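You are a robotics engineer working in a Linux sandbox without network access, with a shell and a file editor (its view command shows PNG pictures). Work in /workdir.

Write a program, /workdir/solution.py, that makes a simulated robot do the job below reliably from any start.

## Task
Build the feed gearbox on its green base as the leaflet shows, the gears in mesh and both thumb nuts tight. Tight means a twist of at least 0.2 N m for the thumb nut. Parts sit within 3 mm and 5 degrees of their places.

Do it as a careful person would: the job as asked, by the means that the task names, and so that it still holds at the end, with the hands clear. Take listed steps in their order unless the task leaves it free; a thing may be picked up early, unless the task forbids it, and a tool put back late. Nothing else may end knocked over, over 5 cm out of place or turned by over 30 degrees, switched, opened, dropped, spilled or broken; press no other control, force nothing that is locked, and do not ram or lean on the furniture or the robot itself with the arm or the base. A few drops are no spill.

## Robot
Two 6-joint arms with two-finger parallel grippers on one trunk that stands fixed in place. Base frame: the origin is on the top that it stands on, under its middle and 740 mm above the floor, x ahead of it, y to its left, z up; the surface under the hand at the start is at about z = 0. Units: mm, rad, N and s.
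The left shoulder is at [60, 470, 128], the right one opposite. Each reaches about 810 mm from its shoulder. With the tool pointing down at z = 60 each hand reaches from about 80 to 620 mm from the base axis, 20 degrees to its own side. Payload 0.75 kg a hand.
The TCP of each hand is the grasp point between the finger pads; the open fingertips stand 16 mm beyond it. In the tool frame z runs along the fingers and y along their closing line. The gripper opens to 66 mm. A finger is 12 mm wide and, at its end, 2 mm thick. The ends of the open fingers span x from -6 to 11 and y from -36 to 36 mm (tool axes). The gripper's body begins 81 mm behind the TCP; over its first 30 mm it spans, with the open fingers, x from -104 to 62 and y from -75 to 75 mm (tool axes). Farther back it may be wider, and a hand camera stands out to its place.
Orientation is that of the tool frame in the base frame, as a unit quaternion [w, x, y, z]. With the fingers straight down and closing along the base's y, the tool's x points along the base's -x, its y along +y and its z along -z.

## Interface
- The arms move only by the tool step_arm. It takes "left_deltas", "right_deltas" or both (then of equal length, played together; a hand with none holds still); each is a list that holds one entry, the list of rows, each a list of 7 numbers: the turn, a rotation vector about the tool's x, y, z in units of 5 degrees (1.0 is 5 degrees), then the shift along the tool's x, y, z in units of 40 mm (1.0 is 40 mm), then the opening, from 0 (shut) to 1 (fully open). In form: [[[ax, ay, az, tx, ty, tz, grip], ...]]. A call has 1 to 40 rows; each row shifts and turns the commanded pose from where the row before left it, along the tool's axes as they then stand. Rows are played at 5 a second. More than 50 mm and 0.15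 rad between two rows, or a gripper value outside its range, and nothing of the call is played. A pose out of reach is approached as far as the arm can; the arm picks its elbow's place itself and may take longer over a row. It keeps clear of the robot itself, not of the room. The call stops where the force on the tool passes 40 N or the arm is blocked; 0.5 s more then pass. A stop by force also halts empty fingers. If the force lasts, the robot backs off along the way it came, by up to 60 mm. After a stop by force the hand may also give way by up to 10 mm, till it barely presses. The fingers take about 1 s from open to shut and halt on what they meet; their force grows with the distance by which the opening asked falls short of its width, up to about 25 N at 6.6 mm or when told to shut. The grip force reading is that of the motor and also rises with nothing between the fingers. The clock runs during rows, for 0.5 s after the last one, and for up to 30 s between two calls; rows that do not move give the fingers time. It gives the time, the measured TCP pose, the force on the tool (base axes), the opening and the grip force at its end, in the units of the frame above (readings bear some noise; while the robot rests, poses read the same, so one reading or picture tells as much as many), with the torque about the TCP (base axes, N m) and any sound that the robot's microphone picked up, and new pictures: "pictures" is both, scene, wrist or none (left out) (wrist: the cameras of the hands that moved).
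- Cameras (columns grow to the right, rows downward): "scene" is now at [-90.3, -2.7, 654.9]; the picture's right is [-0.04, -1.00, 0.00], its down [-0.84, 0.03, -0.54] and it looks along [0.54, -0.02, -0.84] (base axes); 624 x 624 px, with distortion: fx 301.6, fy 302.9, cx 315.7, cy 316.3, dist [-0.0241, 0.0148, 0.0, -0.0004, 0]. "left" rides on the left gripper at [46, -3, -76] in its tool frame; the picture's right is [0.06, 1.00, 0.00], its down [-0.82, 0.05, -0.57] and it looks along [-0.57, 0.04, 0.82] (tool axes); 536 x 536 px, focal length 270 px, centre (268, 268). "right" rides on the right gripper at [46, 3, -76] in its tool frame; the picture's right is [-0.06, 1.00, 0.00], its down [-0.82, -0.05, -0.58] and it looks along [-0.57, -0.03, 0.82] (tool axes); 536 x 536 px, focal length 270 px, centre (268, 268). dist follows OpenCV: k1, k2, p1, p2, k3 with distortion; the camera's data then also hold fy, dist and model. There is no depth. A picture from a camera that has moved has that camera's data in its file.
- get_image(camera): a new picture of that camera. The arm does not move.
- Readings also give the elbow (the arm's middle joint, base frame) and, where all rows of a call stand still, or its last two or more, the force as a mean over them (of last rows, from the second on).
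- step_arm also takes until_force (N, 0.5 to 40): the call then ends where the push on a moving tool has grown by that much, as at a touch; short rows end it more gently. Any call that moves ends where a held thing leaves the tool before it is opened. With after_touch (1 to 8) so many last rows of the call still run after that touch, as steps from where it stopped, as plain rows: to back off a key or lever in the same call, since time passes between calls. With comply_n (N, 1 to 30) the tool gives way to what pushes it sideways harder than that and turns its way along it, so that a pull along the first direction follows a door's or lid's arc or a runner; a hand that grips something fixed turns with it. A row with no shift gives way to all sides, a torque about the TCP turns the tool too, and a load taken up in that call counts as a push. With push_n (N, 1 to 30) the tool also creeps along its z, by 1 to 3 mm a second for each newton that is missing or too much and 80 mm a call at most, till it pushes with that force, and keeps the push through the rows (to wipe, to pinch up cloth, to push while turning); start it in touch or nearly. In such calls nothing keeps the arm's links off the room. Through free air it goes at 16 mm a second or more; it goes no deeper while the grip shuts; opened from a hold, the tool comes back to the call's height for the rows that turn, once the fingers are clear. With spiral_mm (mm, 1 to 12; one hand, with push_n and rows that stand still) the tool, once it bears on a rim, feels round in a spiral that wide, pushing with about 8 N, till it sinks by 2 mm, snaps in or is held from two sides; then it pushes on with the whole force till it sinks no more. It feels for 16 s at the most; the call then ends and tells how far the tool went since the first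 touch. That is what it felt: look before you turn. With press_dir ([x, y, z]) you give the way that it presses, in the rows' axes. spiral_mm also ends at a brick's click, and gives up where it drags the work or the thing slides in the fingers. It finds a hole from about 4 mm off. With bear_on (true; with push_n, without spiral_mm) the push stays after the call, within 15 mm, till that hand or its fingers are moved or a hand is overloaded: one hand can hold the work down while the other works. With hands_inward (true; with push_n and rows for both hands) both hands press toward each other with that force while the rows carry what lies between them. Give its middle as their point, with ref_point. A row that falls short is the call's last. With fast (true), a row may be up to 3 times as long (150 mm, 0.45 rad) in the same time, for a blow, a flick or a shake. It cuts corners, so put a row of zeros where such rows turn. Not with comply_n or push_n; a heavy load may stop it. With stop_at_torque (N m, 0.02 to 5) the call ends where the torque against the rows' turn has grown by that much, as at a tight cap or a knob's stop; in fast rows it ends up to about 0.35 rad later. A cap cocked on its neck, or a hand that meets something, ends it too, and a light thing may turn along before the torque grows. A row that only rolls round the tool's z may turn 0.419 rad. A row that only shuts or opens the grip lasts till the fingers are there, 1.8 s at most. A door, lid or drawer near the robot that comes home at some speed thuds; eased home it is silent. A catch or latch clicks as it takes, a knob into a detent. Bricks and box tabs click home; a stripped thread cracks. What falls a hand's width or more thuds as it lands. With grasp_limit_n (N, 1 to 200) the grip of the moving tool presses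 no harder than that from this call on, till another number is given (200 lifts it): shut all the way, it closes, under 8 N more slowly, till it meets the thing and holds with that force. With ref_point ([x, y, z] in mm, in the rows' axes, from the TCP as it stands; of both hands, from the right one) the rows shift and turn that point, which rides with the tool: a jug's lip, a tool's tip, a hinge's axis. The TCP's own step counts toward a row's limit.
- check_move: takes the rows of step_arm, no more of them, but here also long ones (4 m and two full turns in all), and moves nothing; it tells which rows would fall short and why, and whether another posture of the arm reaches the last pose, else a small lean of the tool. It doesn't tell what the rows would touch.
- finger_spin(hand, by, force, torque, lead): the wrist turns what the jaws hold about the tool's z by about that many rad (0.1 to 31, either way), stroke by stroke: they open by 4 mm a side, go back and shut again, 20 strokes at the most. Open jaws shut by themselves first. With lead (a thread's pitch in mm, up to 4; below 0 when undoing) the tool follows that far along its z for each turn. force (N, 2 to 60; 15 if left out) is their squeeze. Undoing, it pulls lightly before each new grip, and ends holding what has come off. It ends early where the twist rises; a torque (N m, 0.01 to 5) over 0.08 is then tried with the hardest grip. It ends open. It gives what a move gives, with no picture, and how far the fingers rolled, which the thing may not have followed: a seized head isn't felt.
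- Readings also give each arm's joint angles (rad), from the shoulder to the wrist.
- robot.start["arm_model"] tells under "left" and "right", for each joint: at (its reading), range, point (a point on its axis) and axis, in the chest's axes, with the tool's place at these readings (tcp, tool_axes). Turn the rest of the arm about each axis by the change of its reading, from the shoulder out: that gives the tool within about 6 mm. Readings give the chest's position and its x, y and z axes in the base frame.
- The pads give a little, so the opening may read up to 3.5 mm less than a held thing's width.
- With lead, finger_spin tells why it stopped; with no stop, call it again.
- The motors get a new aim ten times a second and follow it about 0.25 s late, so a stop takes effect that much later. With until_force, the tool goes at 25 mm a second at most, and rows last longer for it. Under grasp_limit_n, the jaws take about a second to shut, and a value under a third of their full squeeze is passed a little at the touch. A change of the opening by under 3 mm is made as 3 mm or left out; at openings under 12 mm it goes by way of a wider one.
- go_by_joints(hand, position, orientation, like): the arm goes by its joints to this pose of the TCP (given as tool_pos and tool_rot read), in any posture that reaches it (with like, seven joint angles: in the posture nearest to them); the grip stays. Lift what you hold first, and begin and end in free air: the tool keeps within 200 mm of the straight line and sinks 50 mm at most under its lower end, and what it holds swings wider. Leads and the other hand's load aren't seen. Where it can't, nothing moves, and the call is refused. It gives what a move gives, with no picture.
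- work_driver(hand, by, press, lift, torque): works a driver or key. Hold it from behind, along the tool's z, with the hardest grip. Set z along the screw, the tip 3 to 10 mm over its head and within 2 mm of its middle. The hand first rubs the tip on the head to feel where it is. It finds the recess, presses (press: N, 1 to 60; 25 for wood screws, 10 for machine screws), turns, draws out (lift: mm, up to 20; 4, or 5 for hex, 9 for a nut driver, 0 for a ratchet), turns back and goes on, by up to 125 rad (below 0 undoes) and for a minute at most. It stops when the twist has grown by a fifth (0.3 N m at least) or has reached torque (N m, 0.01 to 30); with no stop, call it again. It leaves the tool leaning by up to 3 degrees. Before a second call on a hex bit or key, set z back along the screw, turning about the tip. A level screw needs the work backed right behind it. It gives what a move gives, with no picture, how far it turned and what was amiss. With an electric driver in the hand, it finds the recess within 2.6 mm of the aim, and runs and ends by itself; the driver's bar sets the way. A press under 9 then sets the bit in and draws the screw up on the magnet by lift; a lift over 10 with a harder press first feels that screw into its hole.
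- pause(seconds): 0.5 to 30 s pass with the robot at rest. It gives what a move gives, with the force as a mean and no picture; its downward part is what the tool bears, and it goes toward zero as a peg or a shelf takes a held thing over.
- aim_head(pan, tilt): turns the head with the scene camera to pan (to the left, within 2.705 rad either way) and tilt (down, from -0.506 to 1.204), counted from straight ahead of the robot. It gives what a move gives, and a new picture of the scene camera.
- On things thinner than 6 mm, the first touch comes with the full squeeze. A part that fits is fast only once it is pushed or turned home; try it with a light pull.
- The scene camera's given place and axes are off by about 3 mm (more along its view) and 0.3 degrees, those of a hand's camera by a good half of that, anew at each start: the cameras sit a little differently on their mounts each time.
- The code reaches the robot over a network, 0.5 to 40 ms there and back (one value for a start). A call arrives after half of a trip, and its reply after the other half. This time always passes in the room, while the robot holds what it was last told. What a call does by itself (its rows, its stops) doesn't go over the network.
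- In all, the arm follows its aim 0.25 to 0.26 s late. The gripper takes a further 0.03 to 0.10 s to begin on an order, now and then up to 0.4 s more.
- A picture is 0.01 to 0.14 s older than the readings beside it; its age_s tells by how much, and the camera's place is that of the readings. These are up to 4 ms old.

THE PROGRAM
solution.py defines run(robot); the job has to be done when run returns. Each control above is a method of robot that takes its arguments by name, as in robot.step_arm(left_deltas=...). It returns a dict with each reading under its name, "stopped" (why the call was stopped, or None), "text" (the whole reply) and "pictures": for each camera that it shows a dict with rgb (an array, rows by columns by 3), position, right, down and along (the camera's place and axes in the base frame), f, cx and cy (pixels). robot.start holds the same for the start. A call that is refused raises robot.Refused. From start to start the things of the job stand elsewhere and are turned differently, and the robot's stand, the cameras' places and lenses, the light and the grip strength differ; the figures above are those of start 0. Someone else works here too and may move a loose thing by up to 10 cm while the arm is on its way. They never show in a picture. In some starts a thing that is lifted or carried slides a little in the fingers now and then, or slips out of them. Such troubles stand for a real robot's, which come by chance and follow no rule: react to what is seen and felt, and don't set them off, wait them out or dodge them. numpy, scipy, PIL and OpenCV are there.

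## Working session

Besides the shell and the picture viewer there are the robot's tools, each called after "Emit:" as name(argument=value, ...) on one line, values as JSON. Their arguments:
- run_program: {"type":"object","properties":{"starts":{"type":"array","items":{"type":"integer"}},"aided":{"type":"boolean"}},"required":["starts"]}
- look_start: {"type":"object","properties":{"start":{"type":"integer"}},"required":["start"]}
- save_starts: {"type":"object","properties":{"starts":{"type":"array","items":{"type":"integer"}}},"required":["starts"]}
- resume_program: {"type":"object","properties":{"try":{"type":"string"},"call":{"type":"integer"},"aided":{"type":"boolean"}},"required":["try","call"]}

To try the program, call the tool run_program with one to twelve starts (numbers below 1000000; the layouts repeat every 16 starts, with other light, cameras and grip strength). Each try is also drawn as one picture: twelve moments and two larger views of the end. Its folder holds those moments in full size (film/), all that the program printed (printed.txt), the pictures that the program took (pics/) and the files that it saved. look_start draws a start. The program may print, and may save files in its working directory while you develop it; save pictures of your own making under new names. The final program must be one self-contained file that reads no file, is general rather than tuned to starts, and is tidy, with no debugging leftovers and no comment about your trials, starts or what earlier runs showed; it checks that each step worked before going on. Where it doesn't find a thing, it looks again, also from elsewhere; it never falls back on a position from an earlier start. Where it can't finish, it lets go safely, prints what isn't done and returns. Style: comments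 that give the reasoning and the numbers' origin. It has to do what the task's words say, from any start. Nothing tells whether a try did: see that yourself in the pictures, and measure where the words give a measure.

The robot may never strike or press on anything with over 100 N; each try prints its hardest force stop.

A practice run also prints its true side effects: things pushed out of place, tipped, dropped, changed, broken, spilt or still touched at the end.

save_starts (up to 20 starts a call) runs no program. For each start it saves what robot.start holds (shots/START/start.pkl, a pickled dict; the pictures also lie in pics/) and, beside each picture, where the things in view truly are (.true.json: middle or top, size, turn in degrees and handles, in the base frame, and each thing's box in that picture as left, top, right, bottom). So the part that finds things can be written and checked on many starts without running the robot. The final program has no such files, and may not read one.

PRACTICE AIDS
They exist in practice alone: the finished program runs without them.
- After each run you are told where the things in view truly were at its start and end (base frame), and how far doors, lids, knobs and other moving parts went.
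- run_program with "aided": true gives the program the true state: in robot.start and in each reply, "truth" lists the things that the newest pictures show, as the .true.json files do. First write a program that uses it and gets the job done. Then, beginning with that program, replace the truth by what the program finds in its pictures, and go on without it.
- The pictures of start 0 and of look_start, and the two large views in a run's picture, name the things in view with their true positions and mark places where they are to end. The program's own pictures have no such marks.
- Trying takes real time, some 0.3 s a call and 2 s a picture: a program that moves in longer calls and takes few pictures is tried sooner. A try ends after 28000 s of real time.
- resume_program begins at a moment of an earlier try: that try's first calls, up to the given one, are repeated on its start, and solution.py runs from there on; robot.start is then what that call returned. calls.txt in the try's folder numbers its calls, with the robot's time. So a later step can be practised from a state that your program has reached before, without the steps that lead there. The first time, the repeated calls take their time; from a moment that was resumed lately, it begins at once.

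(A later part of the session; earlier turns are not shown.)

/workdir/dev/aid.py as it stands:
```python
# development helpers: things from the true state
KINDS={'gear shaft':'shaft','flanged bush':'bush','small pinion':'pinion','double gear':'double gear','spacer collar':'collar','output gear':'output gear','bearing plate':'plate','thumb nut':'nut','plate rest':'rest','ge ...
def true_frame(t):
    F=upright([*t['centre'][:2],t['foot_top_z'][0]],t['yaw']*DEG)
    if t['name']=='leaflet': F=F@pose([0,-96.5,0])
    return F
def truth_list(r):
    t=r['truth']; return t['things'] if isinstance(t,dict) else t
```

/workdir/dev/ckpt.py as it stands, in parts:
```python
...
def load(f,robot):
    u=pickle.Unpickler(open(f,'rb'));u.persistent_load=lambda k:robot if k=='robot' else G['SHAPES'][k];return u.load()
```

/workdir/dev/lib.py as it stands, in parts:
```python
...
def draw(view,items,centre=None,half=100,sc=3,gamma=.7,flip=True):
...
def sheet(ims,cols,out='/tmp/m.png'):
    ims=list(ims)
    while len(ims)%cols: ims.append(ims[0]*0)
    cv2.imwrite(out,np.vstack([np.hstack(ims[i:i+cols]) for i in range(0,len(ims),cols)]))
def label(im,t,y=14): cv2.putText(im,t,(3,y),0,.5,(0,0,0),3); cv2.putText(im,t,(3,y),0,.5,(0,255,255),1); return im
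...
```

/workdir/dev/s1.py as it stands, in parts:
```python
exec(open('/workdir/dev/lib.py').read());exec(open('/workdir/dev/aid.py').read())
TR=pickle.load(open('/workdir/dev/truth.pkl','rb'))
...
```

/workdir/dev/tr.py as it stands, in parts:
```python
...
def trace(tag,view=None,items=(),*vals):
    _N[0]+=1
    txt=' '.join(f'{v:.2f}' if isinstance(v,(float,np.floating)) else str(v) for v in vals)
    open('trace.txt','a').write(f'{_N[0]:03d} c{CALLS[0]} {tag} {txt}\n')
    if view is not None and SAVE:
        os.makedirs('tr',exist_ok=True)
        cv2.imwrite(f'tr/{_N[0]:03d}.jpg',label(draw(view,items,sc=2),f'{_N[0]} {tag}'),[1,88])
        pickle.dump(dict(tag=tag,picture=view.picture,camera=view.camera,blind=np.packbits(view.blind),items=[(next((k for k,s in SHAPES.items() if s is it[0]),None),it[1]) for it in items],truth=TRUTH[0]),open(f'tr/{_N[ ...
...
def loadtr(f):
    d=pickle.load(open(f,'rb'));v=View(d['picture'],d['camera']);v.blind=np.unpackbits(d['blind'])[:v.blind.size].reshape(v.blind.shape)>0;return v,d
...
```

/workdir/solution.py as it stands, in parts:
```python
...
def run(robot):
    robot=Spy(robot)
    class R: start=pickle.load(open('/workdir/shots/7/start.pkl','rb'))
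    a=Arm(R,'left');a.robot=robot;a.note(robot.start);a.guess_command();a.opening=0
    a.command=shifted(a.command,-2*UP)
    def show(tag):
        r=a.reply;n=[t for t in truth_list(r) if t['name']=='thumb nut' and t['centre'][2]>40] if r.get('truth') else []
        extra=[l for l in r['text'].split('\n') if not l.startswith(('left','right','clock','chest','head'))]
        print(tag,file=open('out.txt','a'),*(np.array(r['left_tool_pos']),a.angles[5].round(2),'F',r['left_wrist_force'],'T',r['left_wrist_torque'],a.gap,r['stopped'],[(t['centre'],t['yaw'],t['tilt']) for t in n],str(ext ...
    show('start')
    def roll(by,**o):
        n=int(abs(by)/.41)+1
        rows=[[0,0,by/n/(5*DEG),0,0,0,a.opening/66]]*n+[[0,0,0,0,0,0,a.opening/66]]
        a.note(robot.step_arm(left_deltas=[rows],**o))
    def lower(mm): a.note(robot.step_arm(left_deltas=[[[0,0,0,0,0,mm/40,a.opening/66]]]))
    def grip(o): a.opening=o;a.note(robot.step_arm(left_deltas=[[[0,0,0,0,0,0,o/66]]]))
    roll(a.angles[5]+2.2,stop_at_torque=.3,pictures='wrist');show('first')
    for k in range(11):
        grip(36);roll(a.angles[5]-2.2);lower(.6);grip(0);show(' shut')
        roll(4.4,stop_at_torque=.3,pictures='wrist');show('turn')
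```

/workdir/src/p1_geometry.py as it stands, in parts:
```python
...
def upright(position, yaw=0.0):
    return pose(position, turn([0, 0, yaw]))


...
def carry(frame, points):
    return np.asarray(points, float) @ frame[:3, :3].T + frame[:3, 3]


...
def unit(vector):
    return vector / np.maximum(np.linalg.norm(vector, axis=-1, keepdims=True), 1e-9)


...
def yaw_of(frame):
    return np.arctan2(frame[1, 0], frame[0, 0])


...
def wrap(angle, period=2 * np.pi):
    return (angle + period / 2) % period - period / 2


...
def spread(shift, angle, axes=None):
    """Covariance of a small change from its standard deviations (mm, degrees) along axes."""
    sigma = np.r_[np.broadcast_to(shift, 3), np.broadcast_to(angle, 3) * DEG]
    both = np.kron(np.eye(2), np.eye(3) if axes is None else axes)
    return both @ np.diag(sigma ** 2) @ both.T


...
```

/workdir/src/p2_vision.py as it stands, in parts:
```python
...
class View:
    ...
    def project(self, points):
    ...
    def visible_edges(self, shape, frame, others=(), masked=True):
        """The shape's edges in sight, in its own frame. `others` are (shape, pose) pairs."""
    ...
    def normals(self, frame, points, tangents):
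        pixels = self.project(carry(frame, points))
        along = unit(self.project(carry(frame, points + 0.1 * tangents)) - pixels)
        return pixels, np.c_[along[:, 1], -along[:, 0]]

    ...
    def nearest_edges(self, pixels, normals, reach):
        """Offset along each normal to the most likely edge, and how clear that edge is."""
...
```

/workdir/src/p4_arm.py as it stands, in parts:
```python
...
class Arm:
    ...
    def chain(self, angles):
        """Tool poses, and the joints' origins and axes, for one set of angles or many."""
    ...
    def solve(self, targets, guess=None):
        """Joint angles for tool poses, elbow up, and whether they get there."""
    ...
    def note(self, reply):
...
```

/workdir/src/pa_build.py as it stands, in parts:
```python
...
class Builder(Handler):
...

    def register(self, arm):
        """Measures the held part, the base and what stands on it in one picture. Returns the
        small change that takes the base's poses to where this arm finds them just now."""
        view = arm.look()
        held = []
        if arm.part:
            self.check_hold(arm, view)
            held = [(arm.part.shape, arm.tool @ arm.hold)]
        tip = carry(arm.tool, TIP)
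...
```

Emit:
resume_program(try="runs/014_start7", call=295, aided=true)

```text
start 7: the program ran to its end; ended at 699 s after 56 calls; force stops 0; side effects: gb nut0 is still touched; picture: runs/016_start7/film.png
truly, at the start (base frame, mm): gear shaft middle [215.0, 268.0, 38.0], turned -115.0 degrees; flanged bush middle [157.0, 295.0, 30.0], turned -115.0 degrees; gear shaft middle [192.0, 217.0, 38.0], turned -115.0 degrees; flanged bush middle [134.0, 244.0, 30.0], turned -115.0 degrees; gear shaft middle [168.0, 167.0, 38.0], turned -115.0 degrees; flanged bush middle [110.0, 194.0, 30.0], turned -115.0 degrees; small pinion middle [423.0, -116.0, 13.0], turned -101.0 degrees; double gear middle [209.0, -323.0, 23.0], turned -138.0 degrees; spacer collar middle [230.0, -240.0, 17.0], turned 82.0 degrees; output gear middle [388.0, -293.0, 6.0], turned -1.0 degrees; bearing plate middle [346.0, 8.0, 25.0], turned -100.0 degrees; thumb nut middle [379.0, -204.0, 9.0], turned -6.0 degrees; thumb nut middle [370.0, -353.0, 9.0], turned -105.0 degrees; plate rest middle [346.0, 8.0, 10.0], turned -100.0 degrees; gearbox base middle [230.0, 0.0, 35.0], turned -90.0 degrees; gear board middle [260.0, -250.0, 5.0], turned -90.0 degrees
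truly, at the end (base frame, mm): gear shaft middle [231.0, -43.0, 40.0], turned -138.0 degrees; flanged bush middle [231.0, -43.0, 59.0], turned -138.0 degrees; gear shaft middle [236.0, 37.0, 40.0], turned -141.0 degrees; flanged bush middle [236.0, 37.0, 59.0], turned -106.0 degrees; gear shaft middle [233.0, -3.0, 40.0], turned -124.0 degrees; flanged bush middle [233.0, -3.0, 59.0], turned -110.0 degrees; small pinion middle [236.0, 37.0, 35.0], turned -96.0 degrees; double gear middle [233.0, -3.0, 35.0], turned -119.0 degrees; output gear middle [231.0, -43.0, 42.0], turned 2.0 degrees; bearing plate middle [234.0, -3.0, 54.0], turned 86.0 degrees; thumb nut middle [239.0, 89.0, 68.0], turned -103.0 degrees; thumb nut middle [370.0, -353.0, 9.0], turned -105.0 degrees; gearbox base middle [233.0, -3.0, 35.0], turned -94.0 degrees; shaft board middle [162.0, 232.0, 10.0], turned -115.0 degrees; plate rest middle [346.0, 8.0, 10.0], turned -100.0 degrees; gear board middle [260.0, -250.0, 5.0], turned -90.0 degrees
```

```bash
cd /workdir; cat runs/016_start7/out.txt | cut -c1-200 | sed 's/  */ /g'
```

```text
start [228.3 94.8 88.2] 0.09 F [0.5, -0.2, 11.7] T [0.16, 0.01, -0.11] 26.3 None [([230.0, 92.0, 75.0], -83.0, 0)] []
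first [231.4 93.2 87.5] -2.19 F [1.9, -2.6, 5.2] T [0.3, -0.15, 0.06] 26.3 None [([230.0, 92.0, 75.0], 145.0, 0)] []
 shut [230.7 95.6 83.5] 2.19 F [2.2, -1.3, 0.9] T [-0.08, -0.05, -0.07] 26.3 None [([230.0, 92.0, 75.0], 149.0, 0)] []
turn [226.3 94.3 82.8] -2.19 F [1.2, -2.0, 3.5] T [0.17, -0.01, 0.09] 26.3 None [([229.0, 92.0, 74.0], -101.0, 0)] []
 shut [228.4 93.9 81.8] 2.19 F [2.0, -2.2, 0.1] T [-0.07, -0.15, -0.02] 26.6 None [([229.0, 92.0, 74.0], -98.0, 0)] []
turn [229.4 93.7 81.2] -2.21 F [1.3, -1.8, 0.0] T [-0.05, -0.11, 0.09] 26.3 None [([229.0, 92.0, 73.0], 15.0, 0)] []
 shut [228.9 94.6 81.2] 2.2 F [0.0, 0.8, 0.3] T [-0.09, -0.13, -0.05] 27.0 None [([229.0, 92.0, 73.0], 15.0, 0)] []
turn [228. 94.2 80.7] -2.19 F [0.1, -0.3, -2.4] T [0.0, -0.19, 0.07] 27.0 None [([229.0, 92.0, 72.0], 124.0, 0)] []
 shut [228.5 94.1 80.2] 2.2 F [0.4, -2.1, -0.4] T [-0.08, -0.15, 0.02] 26.3 None [([229.0, 92.0, 72.0], 124.0, 0)] []
turn [228.4 94.1 79.7] -2.19 F [1.3, -3.6, 0.6] T [0.18, 0.1, 0.08] 26.3 None [([229.0, 92.0, 71.0], -129.0, 0)] []
 shut [228.8 95.1 79.2] 2.2 F [1.9, -0.9, 0.0] T [0.02, -0.02, -0.03] 26.6 None [([229.0, 92.0, 71.0], -127.0, 0)] []
turn [228.4 94. 78.8] -2.19 F [1.9, -4.1, 1.7] T [0.16, 0.1, 0.09] 26.3 None [([229.0, 92.0, 70.0], -12.0, 0)] []
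 shut [229.2 95.2 78.5] 2.19 F [1.8, -1.0, -0.6] T [-0.04, -0.06, -0.09] 27.0 None [([229.0, 92.0, 70.0], -11.0, 0)] []
turn [227.3 94.3 78.4] -2.2 F [-0.5, -1.6, 0.0] T [-0.03, -0.12, 0.11] 26.6 None [([229.0, 93.0, 69.0], 100.0, 0)] []
 shut [228.3 94.3 78. ] 2.19 F [1.5, -2.9, 0.4] T [-0.01, -0.08, -0.05] 27.0 None [([229.0, 93.0, 69.0], 101.0, 0)] []
turn [228.1 94.2 77.6] -2.2 F [0.4, -3.0, 0.1] T [0.11, -0.11, 0.07] 26.6 None [([229.0, 93.0, 69.0], -151.0, 0)] []
 shut [229. 95.5 77.5] 2.19 F [1.8, 0.2, 0.0] T [-0.2, -0.13, -0.12] 26.3 None [([229.0, 93.0, 69.0], -149.0, 0)] []
turn [227. 94.2 77.2] -2.19 F [-0.6, -2.6, 0.6] T [0.05, 0.0, 0.12] 26.3 None [([229.0, 93.0, 68.0], -40.0, 0)] []
 shut [228.8 95.1 77. ] 2.19 F [2.3, -1.4, 0.6] T [-0.05, -0.09, -0.1] 26.6 None [([229.0, 93.0, 68.0], -35.0, 0)] []
turn [221.8 96.8 76.8] 0.75 F [-3.7, 4.4, 2.9] T [-0.04, 0.15, -0.12] 25.2 stopped in row 6 (left hand): the torque grew by the amount asked; the commanded pose is now the measured one [([229.0, 92.
 shut [228. 92.6 77. ] 2.2 F [0.9, 1.1, -0.4] T [-0.26, -0.24, -0.1] 26.3 None [([229.0, 92.0, 68.0], -84.0, 0)] []
turn [215.9 95.7 76.7] 0.72 F [-0.7, 0.3, -0.1] T [-0.05, 0.01, -0.03] 0.0 stopped in row 4 (left hand): the held thing left the tool; the commanded pose is now the measured one [([237.0, 90.0, 68.0
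 shut [214.7 92.4 78.3] 2.19 F [1.8, -2.4, 1.1] T [-0.09, -0.01, -0.01] 0.0 None [([237.0, 91.0, 68.0], -103.0, 0)] []
turn [215.4 98. 78.8] -2.2 F [-2.8, 4.1, 3.0] T [0.06, 0.01, 0.06] 0.0 None [([239.0, 89.0, 68.0], -103.0, 0)] []
```

```bash
cd /workdir; tail -13 runs/016_start7/calls.txt | head -4; python3 - <<'E'
s=open('solution.py').read()
s=s[:s.index('    roll(a.angles[5]+2.2')]+'''    a0=a.angles[5]
    for k in range(24):
        a.note(robot.step_arm(left_deltas=[[[0,0,.03/(5*DEG),0,0,0,0]]*2+[[0]*7]*2],pictures='wrist'));show(f'{k} lag {(k+1)*.06-a0+a.angles[5]:.3f}')
        if a.gap<24 or a.reply['left_wrist_torque'][2]>.7: break
    print([k for k in a.reply],file=open('out.txt','a'))
'''
open('solution.py','w').write(s)
E
```

```text
339 681.8 s step_arm
340 682.7 s step_arm
341 684.3 s step_arm
342 685.3 s step_arm
```

Emit:
resume_program(try="runs/016_start7", call=340, aided=true)

```text
start 7: the program ran to its end; ended at 715 s after 24 calls; force stops 0; side effects: gb nut0 is still touched; picture: runs/017_start7/film.png
truly, at the start (base frame, mm): gear shaft middle [215.0, 268.0, 38.0], turned -115.0 degrees; flanged bush middle [157.0, 295.0, 30.0], turned -115.0 degrees; gear shaft middle [192.0, 217.0, 38.0], turned -115.0 degrees; flanged bush middle [134.0, 244.0, 30.0], turned -115.0 degrees; gear shaft middle [168.0, 167.0, 38.0], turned -115.0 degrees; flanged bush middle [110.0, 194.0, 30.0], turned -115.0 degrees; small pinion middle [423.0, -116.0, 13.0], turned -101.0 degrees; double gear middle [209.0, -323.0, 23.0], turned -138.0 degrees; spacer collar middle [230.0, -240.0, 17.0], turned 82.0 degrees; output gear middle [388.0, -293.0, 6.0], turned -1.0 degrees; bearing plate middle [346.0, 8.0, 25.0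], turned -100.0 degrees; thumb nut middle [379.0, -204.0, 9.0], turned -6.0 degrees; thumb nut middle [370.0, -353.0, 9.0], turned -105.0 degrees; plate rest middle [346.0, 8.0, 10.0], turned -100.0 degrees; gearbox base middle [230.0, 0.0, 35.0], turned -90.0 degrees; gear board middle [260.0, -250.0, 5.0], turned -90.0 degrees
truly, at the end (base frame, mm): gear shaft middle [230.0, -40.0, 40.0], turned -134.0 degrees; flanged bush middle [230.0, -40.0, 59.0], turned -134.0 degrees; gear shaft middle [229.0, 41.0, 40.0], turned -136.0 degrees; flanged bush middle [229.0, 41.0, 59.0], turned -102.0 degrees; gear shaft middle [230.0, 0.0, 40.0], turned -120.0 degrees; flanged bush middle [230.0, 1.0, 59.0], turned -105.0 degrees; small pinion middle [229.0, 41.0, 35.0], turned -92.0 degrees; double gear middle [230.0, 0.0, 35.0], turned -115.0 degrees; output gear middle [230.0, -40.0, 42.0], turned 7.0 degrees; bearing plate middle [230.0, 0.0, 54.0], turned 91.0 degrees; thumb nut middle [229.0, 93.0, 68.0], turned -99.0 degrees; thumb nut middle [370.0, -353.0, 9.0], turned -105.0 degrees; gearbox base middle [230.0, 1.0, 35.0], turned -89.0 degrees; plate rest middle [346.0, 8.0, 10.0], turned -100.0 degrees; shaft board middle [162.0, 232.0, 10.0], turned -115.0 degrees; gear board middle [260.0, -250.0, 5.0], turned -90.0 degrees
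```

```bash
cd /workdir; cat runs/017_start7/out.txt | cut -c1-330 | sed 's/  */ /g'
```

```text
start [228.5 94.8 76.8] 2.19 F [1.0, -1.8, 0.6] T [-0.05, -0.07, -0.1] 26.6 None [([229.0, 93.0, 68.0], -35.0, 0)] []
0 lag 0.007 [228.6 94.8 76.8] 2.14 F [1.2, -1.4, 0.5] T [0.02, -0.26, 0.06] 26.6 None [([229.0, 93.0, 68.0], -38.0, 0)] []
1 lag 0.010 [228.6 94.7 76.8] 2.08 F [1.7, -2.3, -0.1] T [0.0, -0.33, 0.06] 26.6 None [([229.0, 93.0, 68.0], -41.0, 0)] []
2 lag 0.004 [228.7 94.7 76.8] 2.02 F [1.7, -1.7, 2.7] T [0.07, -0.06, 0.06] 26.6 None [([229.0, 93.0, 68.0], -45.0, 0)] []
3 lag 0.010 [228.7 94.7 76.7] 1.96 F [0.4, -0.2, 0.2] T [-0.16, 0.04, -0.01] 26.6 None [([229.0, 93.0, 68.0], -48.0, 0)] []
4 lag 0.007 [228.8 94.6 76.7] 1.9 F [2.7, -1.1, -0.3] T [0.04, -0.05, 0.08] 26.6 None [([229.0, 93.0, 68.0], -51.0, 0)] []
5 lag 0.010 [228.8 94.6 76.7] 1.84 F [2.8, -3.7, -0.9] T [0.16, -0.05, 0.04] 26.6 None [([229.0, 93.0, 68.0], -55.0, 0)] []
6 lag 0.010 [228.9 94.5 76.7] 1.78 F [1.0, -0.8, -0.4] T [-0.07, -0.1, 0.05] 26.6 None [([229.0, 93.0, 68.0], -58.0, 0)] []
7 lag 0.012 [228.9 94.5 76.7] 1.73 F [1.9, -0.9, 0.1] T [-0.11, -0.14, 0.07] 26.6 None [([229.0, 93.0, 68.0], -61.0, 0)] []
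8 lag 0.013 [228.9 94.4 76.7] 1.67 F [1.3, -2.4, 0.2] T [-0.09, -0.06, 0.09] 26.6 None [([229.0, 93.0, 68.0], -65.0, 0)] []
9 lag 0.009 [229. 94.4 76.7] 1.6 F [1.3, -1.5, 0.7] T [-0.04, -0.08, 0.09] 26.6 None [([229.0, 93.0, 68.0], -68.0, 0)] []
10 lag 0.013 [229. 94.3 76.7] 1.55 F [1.6, -1.9, 0.4] T [-0.11, -0.06, 0.09] 26.6 None [([229.0, 93.0, 68.0], -72.0, 0)] []
11 lag 0.007 [229. 94.3 76.7] 1.48 F [1.4, -2.3, 0.2] T [-0.05, -0.07, 0.11] 26.6 None [([229.0, 93.0, 68.0], -75.0, 0)] []
12 lag 0.008 [229. 94.5 76.6] 1.42 F [-0.2, -2.3, -0.3] T [-0.05, -0.11, 0.07] 26.6 None [([229.0, 93.0, 68.0], -78.0, 0)] []
13 lag 0.010 [229. 94.5 76.6] 1.36 F [0.1, -0.8, 0.6] T [-0.28, -0.19, 0.08] 26.6 None [([229.0, 93.0, 68.0], -81.0, 0)] []
14 lag 0.014 [229.2 94.4 76.6] 1.31 F [0.1, 0.0, -1.0] T [-0.27, -0.12, 0.13] 26.3 None [([229.0, 93.0, 68.0], -82.0, 0)] []
15 lag 0.011 [228.9 94.3 76.6] 1.24 F [-0.5, 1.3, -0.2] T [-0.29, -0.19, 0.19] 26.3 None [([229.0, 93.0, 68.0], -85.0, 0)] []
16 lag 0.015 [228.9 94.3 76.6] 1.19 F [2.9, -6.4, 3.5] T [0.13, 0.04, 0.13] 26.3 None [([229.0, 93.0, 68.0], -87.0, 0)] []
17 lag 0.021 [228.7 94.2 76.6] 1.13 F [1.2, -3.2, 0.3] T [-0.16, 0.01, 0.29] 26.3 None [([229.0, 93.0, 68.0], -90.0, 0)] []
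18 lag 0.022 [228.6 94.2 76.6] 1.08 F [1.1, -3.9, 0.0] T [-0.13, 0.07, 0.35] 26.3 None [([229.0, 93.0, 68.0], -92.0, 0)] []
19 lag 0.023 [228.4 93.8 76.6] 1.02 F [1.6, -2.5, 0.4] T [-0.24, 0.06, 0.43] 26.3 None [([229.0, 93.0, 68.0], -95.0, 0)] []
20 lag 0.026 [228.1 93.9 76.6] 0.96 F [1.3, -3.1, 0.2] T [-0.08, -0.03, 0.45] 26.3 None [([229.0, 93.0, 68.0], -96.0, 0)] []
21 lag 0.025 [227.7 94.4 77. ] 0.9 F [0.9, -4.5, 3.6] T [-0.06, 0.01, 0.5] 26.3 None [([229.0, 93.0, 68.0], -98.0, 0)] []
22 lag 0.017 [227. 94.4 76.8] 0.83 F [1.4, -3.2, 3.8] T [0.04, -0.02, 0.49] 26.6 None [([229.0, 93.0, 68.0], -99.0, 0)] []
23 lag 0.023 [226.4 94.6 76.8] 0.78 F [0.5, -2.8, 5.4] T [0.02, 0.12, 0.39] 26.6 None [([229.0, 93.0, 68.0], -99.0, 0)] []
['stopped', 'text', 'clock', 'left_tool_pos', 'left_tool_rot', 'left_wrist_force', 'left_mean force', 'left_wrist_torque', 'left_finger_gap', 'left_grip_force', 'left_joint angles', 'left_elbow', 'right_tool_pos', 'right_tool_rot', 'right_wrist_force', 'right_mean force', 'right_wrist_torque', 'right_finger_gap', 'right_grip_for
```

```bash
cd /workdir; cat > /tmp/mv.py <<'E'
exec(open('/workdir/dev/lib.py').read())
M=[]
for f in sum([glob.glob(f'runs/{p}*/moves.pkl') for p in sys.argv[1:]],[]):
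    h=open(f,'rb');L=[]
    try:
        while 1: L.append(pickle.load(h))
    except EOFError: pass
    for p,m in zip(L,L[1:]):
        if p['side']==m['side'] and p['call']==m['call']-1 and abs(m['force'][2])<7 and abs(p['force'][2])<7: m['prev']=p;M.append(m)
print(len(M))
for j in range(6):
    R=[]
    for m in M:
        p=m['prev'];plan=(m['path'][-1]-m['start'])[j]*1e3;got=(m['end']-m['start'])[j]*1e3;dc=(m['cmd']-p['cmd'])[j]*1e3;s0=p['slack'][j]*1e3
        sg=np.sign(plan);R.append((abs(plan),got*sg,dc*sg,s0*sg,len(m['path'])))
    R=np.array(R);print('joint',j)
    for name,sel in(('same',R[:,3]>1),('rev',R[:,3]<-1)):
        out=[]
        for lo,hi in((0,1),(1,2),(2,4),(4,8),(8,20),(20,60)):
            r=R[sel&(R[:,0]>=lo)&(R[:,0]<hi)]
            if len(r)>3: out.append(f'{lo}-{hi}: n{len(r)} dc{np.mean(r[:,2]-r[:,0]):.1f} e{np.mean(r[:,1]-r[:,0]):.1f}±{np.std(r[:,1]-r[:,0]):.1f}')
        print(' ',name,' | '.join(out))
E
python3 /tmp/mv.py 014
```

```text
455
joint 0
  same 0-1: n74 dc0.2 e0.3±1.3 | 1-2: n49 dc0.1 e0.1±1.7 | 2-4: n23 dc-0.0 e0.6±2.3 | 4-8: n16 dc0.2 e-0.8±2.4 | 8-20: n10 dc0.0 e-0.3±3.8
  rev 0-1: n53 dc5.2 e-0.4±1.1 | 1-2: n33 dc9.0 e-0.5±1.3 | 2-4: n44 dc9.0 e-0.6±2.1 | 4-8: n28 dc9.0 e2.1±3.3 | 8-20: n16 dc9.0 e1.4±4.5 | 20-60: n4 dc9.0 e2.5±3.3
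joint 1
  same 0-1: n29 dc0.6 e0.6±2.0 | 1-2: n22 dc0.7 e1.7±2.4 | 2-4: n35 dc0.8 e0.4±2.6 | 4-8: n30 dc0.0 e-0.8±2.7 | 8-20: n63 dc0.3 e-0.2±3.4 | 20-60: n57 dc-0.0 e0.8±3.8
  rev 0-1: n27 dc7.2 e-0.3±1.3 | 1-2: n21 dc19.3 e-0.2±4.5 | 2-4: n19 dc22.4 e-2.6±2.1 | 4-8: n26 dc19.7 e-1.3±4.1 | 8-20: n18 dc20.4 e-2.5±4.5 | 20-60: n9 dc21.9 e-1.9±5.4
joint 2
  same 0-1: n11 dc0.4 e3.3±4.0 | 1-2: n10 dc0.2 e2.5±2.8 | 2-4: n28 dc0.3 e1.9±4.2 | 4-8: n29 dc0.0 e2.1±4.0 | 8-20: n63 dc0.0 e-0.7±4.5 | 20-60: n61 dc0.0 e-0.5±4.5
  rev 0-1: n9 dc7.8 e-1.4±1.0 | 1-2: n11 dc15.0 e2.5±3.1 | 2-4: n28 dc14.7 e1.8±5.3 | 4-8: n33 dc14.5 e2.1±4.7 | 8-20: n29 dc15.0 e0.6±6.4 | 20-60: n25 dc14.9 e-3.1±4.2
joint 3
  same 0-1: n31 dc-0.0 e2.4±2.8 | 1-2: n30 dc0.0 e1.3±3.7 | 2-4: n44 dc-0.0 e1.7±3.8 | 4-8: n19 dc-0.0 e-0.9±3.3 | 8-20: n20 dc-0.0 e-0.2±2.7 | 20-60: n12 dc-0.6 e1.3±3.4
  rev 0-1: n45 dc3.4 e1.0±2.3 | 1-2: n45 dc4.0 e0.9±3.0 | 2-4: n65 dc4.0 e1.5±2.6 | 4-8: n57 dc4.0 e1.7±3.5 | 8-20: n29 dc4.0 e2.1±4.6 | 20-60: n4 dc3.0 e-1.6±3.1
joint 4
  same 0-1: n9 dc0.0 e1.8±4.2 | 1-2: n13 dc0.0 e3.3±4.1 | 2-4: n15 dc0.0 e2.6±5.2 | 4-8: n20 dc0.0 e1.1±3.7 | 8-20: n38 dc-0.1 e0.7±4.7 | 20-60: n74 dc0.0 e-0.1±4.2
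  rev 0-1: n8 dc3.5 e-0.6±3.9 | 1-2: n12 dc4.0 e2.2±3.4 | 2-4: n22 dc4.0 e4.0±4.9 | 4-8: n41 dc4.0 e3.8±4.3 | 8-20: n33 dc4.0 e3.9±4.9 | 20-60: n25 dc3.7 e-0.7±4.9
joint 5
  same 0-1: n34 dc0.1 e1.1±2.6 | 1-2: n31 dc0.0 e1.4±2.4 | 2-4: n37 dc-0.0 e1.6±3.0 | 4-8: n29 dc-0.0 e3.5±4.1 | 8-20: n25 dc-0.5 e-0.6±7.0 | 20-60: n12 dc0.0 e1.8±5.0
  rev 0-1: n39 dc6.1 e0.0±3.7 | 1-2: n32 dc8.0 e-0.8±2.2 | 2-4: n50 dc7.9 e0.2±3.7 | 4-8: n46 dc7.9 e0.6±4.5 | 8-20: n23 dc8.0 e0.3±4.8 | 20-60: n7 dc8.0 e-1.1±3.9
```

```bash
cd /workdir; cat >> /tmp/mv.py <<'E'
class R0: start=pickle.load(open('/workdir/shots/7/start.pkl','rb'))
A={s:Arm(R0,s) for s in('left','right')}
size=lambda m:np.linalg.norm(A[m['side']].chain(m['path'][-1])[0][:3,3]-A[m['side']].chain(m['start'])[0][:3,3])
for lo,hi in((0,1.2),(1.2,2.5),(2.5,5),(5,12),(12,40),(40,900)):
    S=[m for m in M if lo<=size(m)<hi]
    E=np.array([m['end']-m['path'][-1] for m in S])*1e3;P=np.array([m['prev']['end']-m['prev']['path'][-1] for m in S])*1e3
    X=np.array([(A[m['side']].chain(m['end'])[0]-A[m['side']].chain(m['path'][-1])[0])[:3,3] for m in S])
    k=(E*P).sum(0)/(P*P).sum(0)
    print(lo,hi,len(S),'rms',E.std(0).round(1),'slope',k.round(1),'res',(E-k*P).std(0).round(1),'mm',X.std(0).round(1),X.mean(0).round(1))
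E
python3 /tmp/mv.py 014 | tail -6
```

```text
0 1.2 23 rms [1.1 2.4 4.4 3.  5.1 3.6] slope [ 0.  -0.  -0.8 -0.6 -0.8 -0.8] res [1.1 2.4 4.  2.5 4.3 2.8] mm [0.6 0.9 1. ] [-0.4 -0.1 -0.3]
1.2 2.5 81 rms [1.5 2.1 4.7 4.1 5.8 3.9] slope [ 0.   0.2 -0.3 -0.6 -0.6 -0.4] res [1.5 2.  4.4 3.4 4.6 3.6] mm [0.7 0.9 1.5] [-0.1 -0.  -0.1]
2.5 5 73 rms [1.4 3.4 5.7 3.  5.2 2.9] slope [ 0.   0.2 -0.4 -0.5 -0.6 -0.1] res [1.4 3.3 5.  2.7 4.2 2.9] mm [0.8 0.7 1.6] [ 0.1  0.1 -0.1]
5 12 97 rms [2.  3.6 5.4 3.5 4.7 4.3] slope [-0.1  0.1 -0.3 -0.4 -0.3 -0. ] res [2.  3.6 5.2 3.1 4.5 4.3] mm [0.9 0.6 1.6] [ 0.2 -0.   0.1]
12 40 83 rms [3.5 4.8 4.4 3.6 4.5 5.8] slope [-0.3 -0.1 -0.3 -0.3 -0.4 -0.3] res [3.2 4.8 3.9 3.3 3.9 5.3] mm [1.2 0.8 2.1] [ 0.6 -0.2  0.4]
40 900 98 rms [ 4.5 11.7 10.4  4.8  7.1  5.6] slope [-0.5 -0.9 -0.4 -0.5 -0.5 -0.4] res [4.2 9.9 9.5 4.1 6.4 5. ] mm [2.2 1.3 4.4] [-0.7 -0.1  0.4]
```

```bash
cd /workdir; grep -c spiralled runs/014*/trace.txt; grep -h " entered\| seen " runs/014*/trace.txt | sed 's/  */ /g' | awk '{printf "%s%s%s%s%s ", substr($3,1,1),$4,$5,$6,$7} END{print ""}' | cut -c1-10; grep -h "examine\| hold" runs/014_start7/trace.txt | awk '{k=$3" "$4; if(k!=p) print $1,k; p=k}' | tr '\n' ';'; python3 - <<'E'
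exec(open('/workdir/dev/lib.py').read());exec(open('/workdir/dev/tr.py').read())
seen={}
for f in sorted(glob.glob('runs/014_start7/tr/*.pkl')):
    d=pickle.load(open(f,'rb'))
    if d['tag'].startswith('hold') and d['tag'] not in seen: seen[d['tag']]=f
ims=[]
for k,f in seen.items():
    v,d=loadtr(f);n,F=d['items'][0]
    if n in('plate','shaft'): continue
    half=95 if 'gear' in n else 57
    im=draw(v,[(SHAPES[n],F)],carry(F,[0,0,12]),half,3 if half>60 else 5,.6)
    ims.append(label(im,n))
sheet(ims,3)
E
```

```text
runs/014_start3/trace.txt:0
runs/014_start4/trace.txt:0
runs/014_start7/trace.txt:0
e[0.350.21
014 examine shaft;018 hold shaft;040 examine shaft;044 hold shaft;064 examine shaft;068 hold shaft;088 examine double;092 hold double;111 examine pinion;115 hold pinion;137 examine collar;141 hold collar;160 examine double;162 examine output;167 hold output;185 examine plate;189 hold plate;209 examine bush;214 hold bush;234 examine bush;238 hold bush;257 examine bush;261 hold bush;282 examine nut;286 hold nut;290 examine nut;294 hold nut;317 examine nut;321 hold nut;
```

View /tmp/m.png

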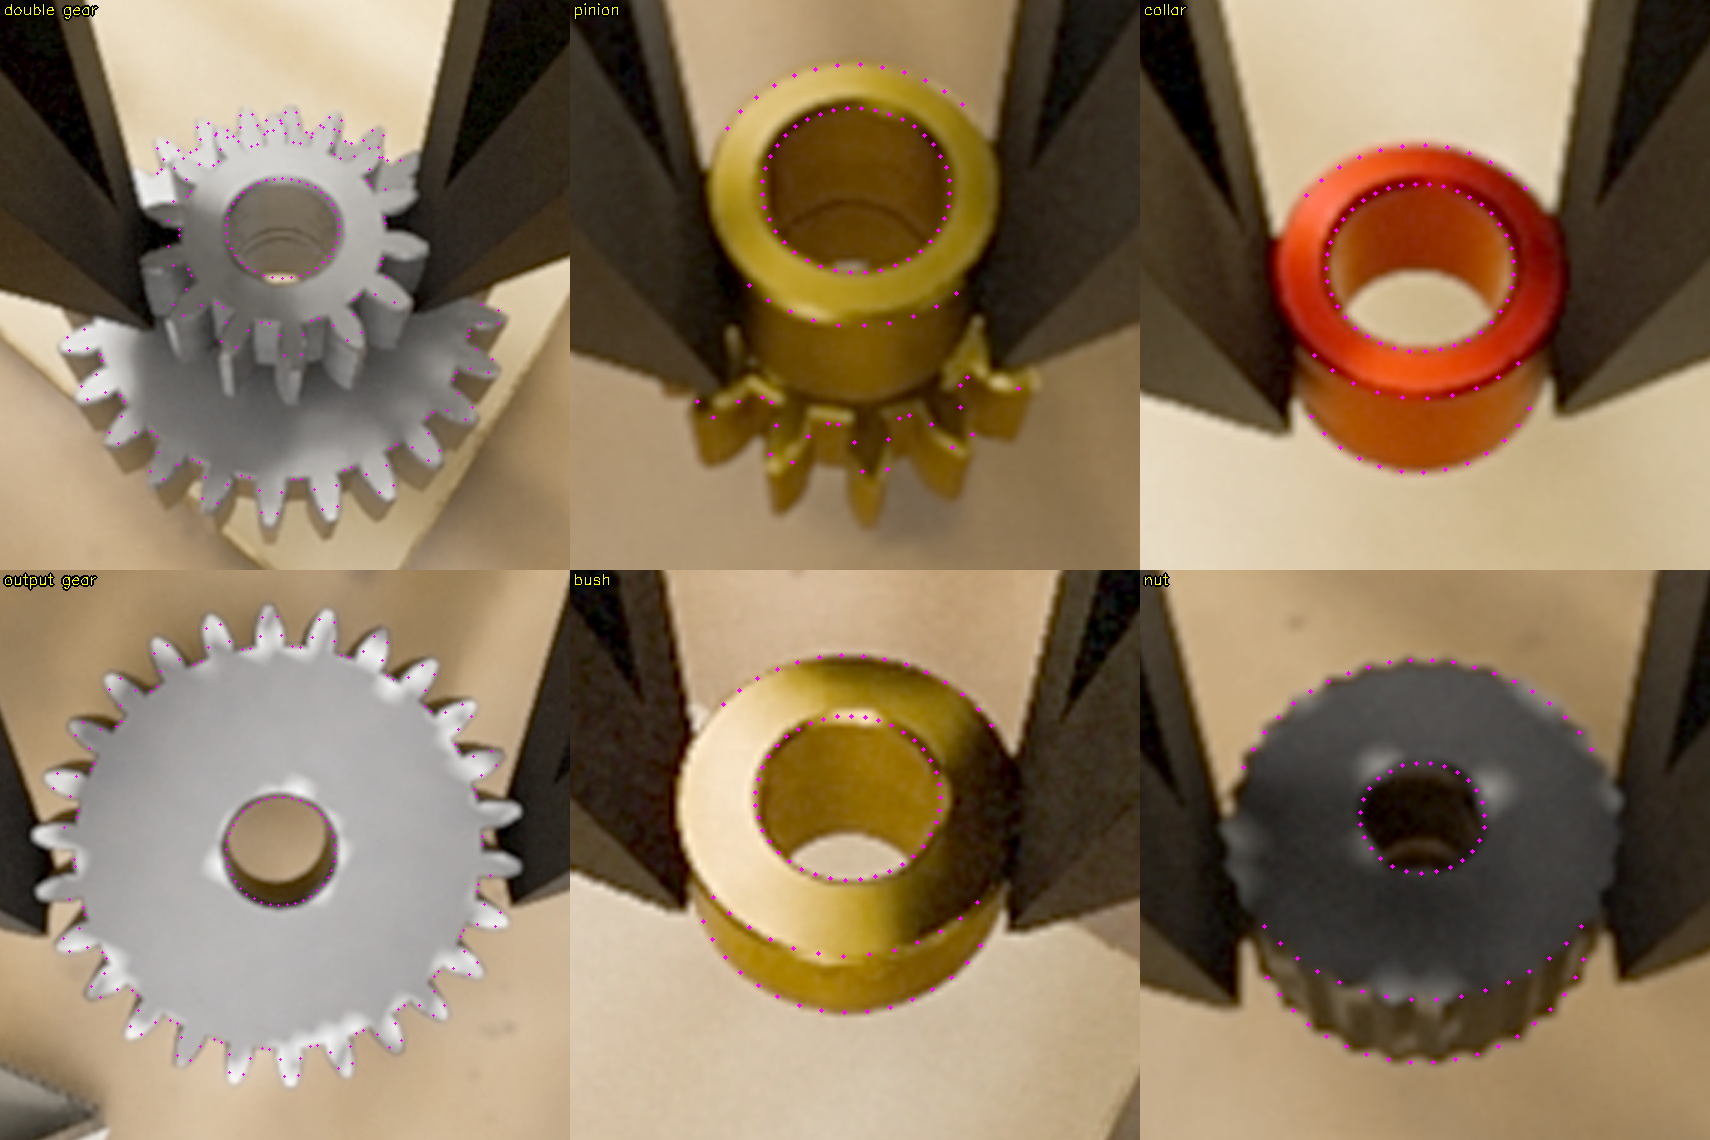

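```bash
cd /workdir; cat > /tmp/ba.py <<'E'
exec(open('/workdir/dev/lib.py').read());exec(open('/workdir/dev/tr.py').read());exec(open('/workdir/dev/aid.py').read())
from collections import defaultdict
V=defaultdict(list)
for f in sorted(sum([glob.glob(f'runs/{p}*/tr/*.pkl') for p in sys.argv[1:]],[])):
    d=pickle.load(open(f,'rb'))
    if d['tag'].startswith('examine'): V[d['items'][0][0]].append((f,0,'e'))
    if d['tag']=='register':
        for k,(n,F) in enumerate(d['items']): V[n].append((f,k,'r'))
LV={'shaft':[4,6],'double gear':[0,10,22],'pinion':[0,10,22],'collar':[0,10,22],'output gear':[0,10,36],'plate':[20,49.4],'bush':[20,49.4],'nut':[0,10],'base':[0]}
def groups(n,P,T):
    r=np.hypot(P[:,0],P[:,1]);rad=np.abs((unit(P*[1,1,0])*T).sum(1))
    if n in('base','plate'):
        x=np.abs(P[:,0]);c=np.where(x>66,92,np.where(x>20,40.3,0));rr=np.hypot(x-c,P[:,1]);hole=rr<9.5
        N=np.where(hole[:,None],unit(np.c_[(x-c)*np.sign(P[:,0]),P[:,1],0*x]),np.cross(T,UP)*np.sign((np.cross(T,UP)*P).sum(1))[:,None])
        return [f'bar{a:.0f}' if abs(t[2])>.5 else (f'r{a:.1f}z{p[2]:.0f}' if h else ('lab' if n=='base' and -44<p[1]<-30 and abs(p[0])<35 else 'end' if abs(t[1])>.9 else 'side' if abs(t[0])>.9 else 'corner')) for p,t,a,h in zip(P,T,rr,hole)],N
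    N=unit(P*[1,1,0]);fl=(rad>.5);side=np.cross(T,UP)
    k=np.where(r>20,26,14);ph=wrap(np.arctan2(P[:,1],P[:,0])-np.where(k==26,np.pi/26,0),2*np.pi/k)
    N=np.where(fl[:,None],np.cross(UP,N)*np.sign(ph)[:,None],N)
    return [f'bar{a:.0f}' if abs(t[2])>.5 else f'{"fl" if q else "r"}{a:.1f}z{p[2]:.0f}' for p,t,a,q in zip(P,T,r,fl)],N
for n,L in V.items():
    if n is None: continue
    rows=[];L=[l for l in L if l[2]=='e']+[l for l in L if l[2]=='r'][::max(1,len(L)//40)]
    for f,k,how in L:
        v,d=loadtr(f);F=d['items'][k][1];z=min(LV[n],key=lambda z:abs(z-F[2,3]));F0=upright([*F[:2,3],z],yaw_of(F))
        oth=[(SHAPES[m],G) for j,(m,G) in enumerate(d['items']) if j!=k and m]
        s=v.fit(SHAPES[n],F0,spread([2,2,.01],[.3,.3,2]),oth,reaches=(3,2,2))
        if s.score<.5: continue
        P,T=v.visible_edges(SHAPES[n],s.pose,oth);px,nr=v.normals(s.pose,P,T);off,tr=v.nearest_edges(px,nr,2);g,N=groups(n,P,T)
        D=lambda dv:((v.project(carry(s.pose,P+.01*dv))-px)*nr).sum(1)/.01
        rows.append((off,tr,g,D(N),D(UP),np.c_[D(np.array([1,0,0])),D(np.array([0,1,0])),D(np.cross(UP,P)/20),D(UP)],how))
    G=sorted({x for r in rows for x in r[2]});m=2*len(G)+4*len(rows);H=np.zeros((m,m));b=np.zeros(m);cnt=np.zeros(len(G));tt=np.zeros(len(G))
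    for i,(off,tr,g,dn,dz,dp,how) in enumerate(rows):
        J=np.zeros((len(off),m));gi=np.array([G.index(x) for x in g]);J[np.arange(len(off)),2*gi]=dn;J[np.arange(len(off)),2*gi+1]=dz;J[:,2*len(G)+4*i:][:,:4]=dp
        w=tr/(1+off**2)/.7**2;H+=J.T@(w[:,None]*J);b+=J.T@(w*off);np.add.at(cnt,gi,1);np.add.at(tt,gi,tr)
    pr=np.r_[np.tile([1/1,1/.4**2],len(G)),np.concatenate([[.3,.3,.3,1/(1. if r[6]=='e' else .4)**2] for r in rows])]
    x=np.linalg.solve(H+np.diag(pr),b)
    print(n,len(rows),' | '.join(f'{g} {x[2*i]:+.2f},{x[2*i+1]:+.1f} q{tt[i]/cnt[i]:.1f}' for i,g in enumerate(G) if cnt[i]>25))
E
python3 /tmp/ba.py 014
```

```text
shaft 50 bar6 -0.02,-0.0 q0.7 | r4.8z68 +0.07,+0.2 q0.8 | r6.0z1 -0.08,+0.9 q0.5 | r6.0z67 +0.02,+0.1 q0.9
base 51 bar4 +0.08,-0.0 q0.7 | bar9 -0.07,+0.0 q0.6 | corner +0.08,-0.1 q1.0 | end +0.12,-0.2 q0.9 | lab -0.22,+0.3 q1.0 | r2.8z69 +0.03,+0.2 q0.8 | r6.3z22 +0.06,-0.2 q0.5 | r8.9z22 +0.04,+0.2 q0.6 | r8.9z50 -0.13,-0.3 q0.8 | side +0.18,-0.3 q0.9
double gear 46 fl12.8z26 +0.04,-0.0 q0.8 | fl14.8z26 -0.05,-0.0 q0.6 | fl24.7z12 +0.34,+0.1 q0.8 | fl26.8z12 +0.18,+0.1 q0.9 | r11.5z26 -0.20,-0.2 q0.8 | r23.5z12 -0.11,+0.0 q0.8 | r6.3z26 -0.13,-0.4 q1.0
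pinion 18 bar10 -0.16,-0.0 q0.6 | fl12.8z12 +0.28,+0.1 q0.8 | fl14.8z12 +0.23,+0.0 q0.8 | r10.0z26 -0.10,-0.1 q0.8 | r11.5z12 +0.03,-0.1 q0.6 | r6.3z26 +0.04,-0.0 q0.9
collar 8 bar10 +0.03,-0.0 q0.9 | r6.3z14 -0.06,-0.1 q0.9 | r9.5z0 -0.01,+0.1 q0.7 | r9.5z14 +0.20,-0.0 q1.0
output gear 13 fl24.7z12 +0.19,+0.0 q0.7 | fl26.8z12 +0.05,+0.1 q0.7 | r23.5z12 -0.16,+0.1 q0.6 | r6.3z12 +0.09,-0.3 q0.9
plate 31 corner -0.14,-0.3 q0.8 | end +0.50,-0.2 q0.8 | r4.5z10 -0.24,-0.4 q0.9 | r9.0z10 +0.02,-0.6 q0.7 | side +0.08,+0.0 q0.9
bush 28 bar12 +0.04,-0.0 q0.9 | r11.5z10 +0.09,+0.2 q0.9 | r11.5z20 +0.08,-0.0 q0.9 | r6.3z20 +0.08,-0.4 q0.9
nut 6 bar13 +0.14,+0.0 q0.7 | r13.2z17 +0.19,-0.3 q0.8 | r13.2z5 +0.06,+0.6 q0.7 | r4.3z17 -0.10,-0.4 q0.9
```

```bash
cd /workdir; python3 - <<'E'
import re,numpy as np,glob
from collections import defaultdict
D=defaultdict(list);S=defaultdict(list)
for f in glob.glob('runs/014*/trace.txt'):
    for l in open(f):
        m=re.match(r'\s+([a-z ]+) (-?[\d.]+) (\d+) \[(.*)\] yaw',l)
        if m and float(m[2])>.45 and int(m[3])>25: D[m[1]].append([float(m[2])]+[float(x) for x in m[4].split()])
        m=re.match(r'\d+ c\d+ (register|entered|down|seen|over teeth) .*?\[(.*?)\]',l)
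        if m: S[m[1]].append([float(x) for x in m[2].split()])
np.set_printoptions(precision=2,suppress=True)
for k,v in D.items(): v=np.array(v);print(k,len(v),v.mean(0),v.std(0),np.abs(v[:,1:]).max(0))
for k,v in S.items(): v=np.array(v);print(k,len(v),v.mean(0),v.std(0))
E
grep -h " hold " runs/014*/trace.txt | sed 's/  */ /g; s/\[ /[/' | awk '{n=split($0,a,"[][]"); split(a[2],b," "); m=0; for(i=1;i<=3;i++) if(b[i]^2>4) m=1; for(i=4;i<=6;i++) if(b[i]^2>9) m=1; if(m) print}' | head -20
```

```text
shaft 152 [ 0.78  0.1  -0.22  0.4 ] [0.12 0.54 0.33 0.37] [1.5 1.4 1.2]
double gear 45 [ 0.79 -0.17  0.17 -0.03] [0.11 0.44 0.21 0.56] [1.2 0.5 1.5]
pinion 14 [ 0.63 -0.11  0.02  0.27] [0.09 0.14 0.2  0.25] [0.5 0.3 0.7]
collar 2 [ 0.93  0.65 -0.3   0.1 ] [0.01 0.05 0.   0.1 ] [0.7 0.3 0.2]
output gear 13 [ 0.6   0.05 -0.04 -0.32] [0.08 0.25 0.23 0.32] [0.5 0.5 1.1]
plate 30 [0.85 0.2  0.2  0.26] [0.07 0.59 0.29 0.56] [1.2 0.7 1.5]
bush 16 [0.91 0.06 0.09 0.69] [0.03 0.3  0.29 0.67] [0.5 0.6 2.5]
nut 1 [ 0.63  0.2  -0.2   2.7 ] [0. 0. 0. 0.] [0.2 0.2 2.7]
register 112 [-0.18 -0.11  0.47 -0.03  0.01  0.01] [0.62 0.68 0.56 0.2  0.16 0.13]
entered 26 [ 0.12 -0.14 25.02 -0.04 -0.05 -0.01] [ 0.43  0.67 14.65  0.2   0.16  0.15]
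down 26 [ 0.18 -0.33  0.8  -0.2  -0.07 -0.01] [0.37 0.79 2.06 0.35 0.21 0.2 ]
seen 26 [-0.38  0.35  1.68  0.77  0.17  0.29] [0.78 1.08 2.12 1.04 0.82 0.79]
over teeth 5 [-0.17 -0.22 15.07 -0.18  0.05  0.05] [0.46 0.52 0.64 0.12 0.1  0.16]
211 c199 hold bush 0.73 85 [-0.26 -0.36 -0.08 -0.45 3.35 0.54] 22.90
235 c221 hold bush 0.68 85 [0.05 -0.37 -0.55 -0.36 3.46 0.14] 22.90
238 c222 hold bush 0.75 85 [0.14 0.12 0.44 -0.13 -3.37 -0.01] 22.90
105 c102 hold pinion 0.81 97 [-1.05 -0.02 2.82 -0.27 0.1 -0.26] 18.70
106 c103 hold pinion 0.80 100 [0.99 -0.21 -2.43 -0.09 2.28 2.4 ] 18.70
134 c129 hold collar 0.78 75 [0.7 0.15 -2.3 0.91 1.21 -0.07] 18.70
035 c40 hold shaft 0.75 59 [1.8 -0.31 -2.68 0.64 1.92 -0.58] 10.80
262 c250 hold bush 0.73 85 [-0.46 -0.2 0.62 -0.94 3.18 0.17] 22.30
```

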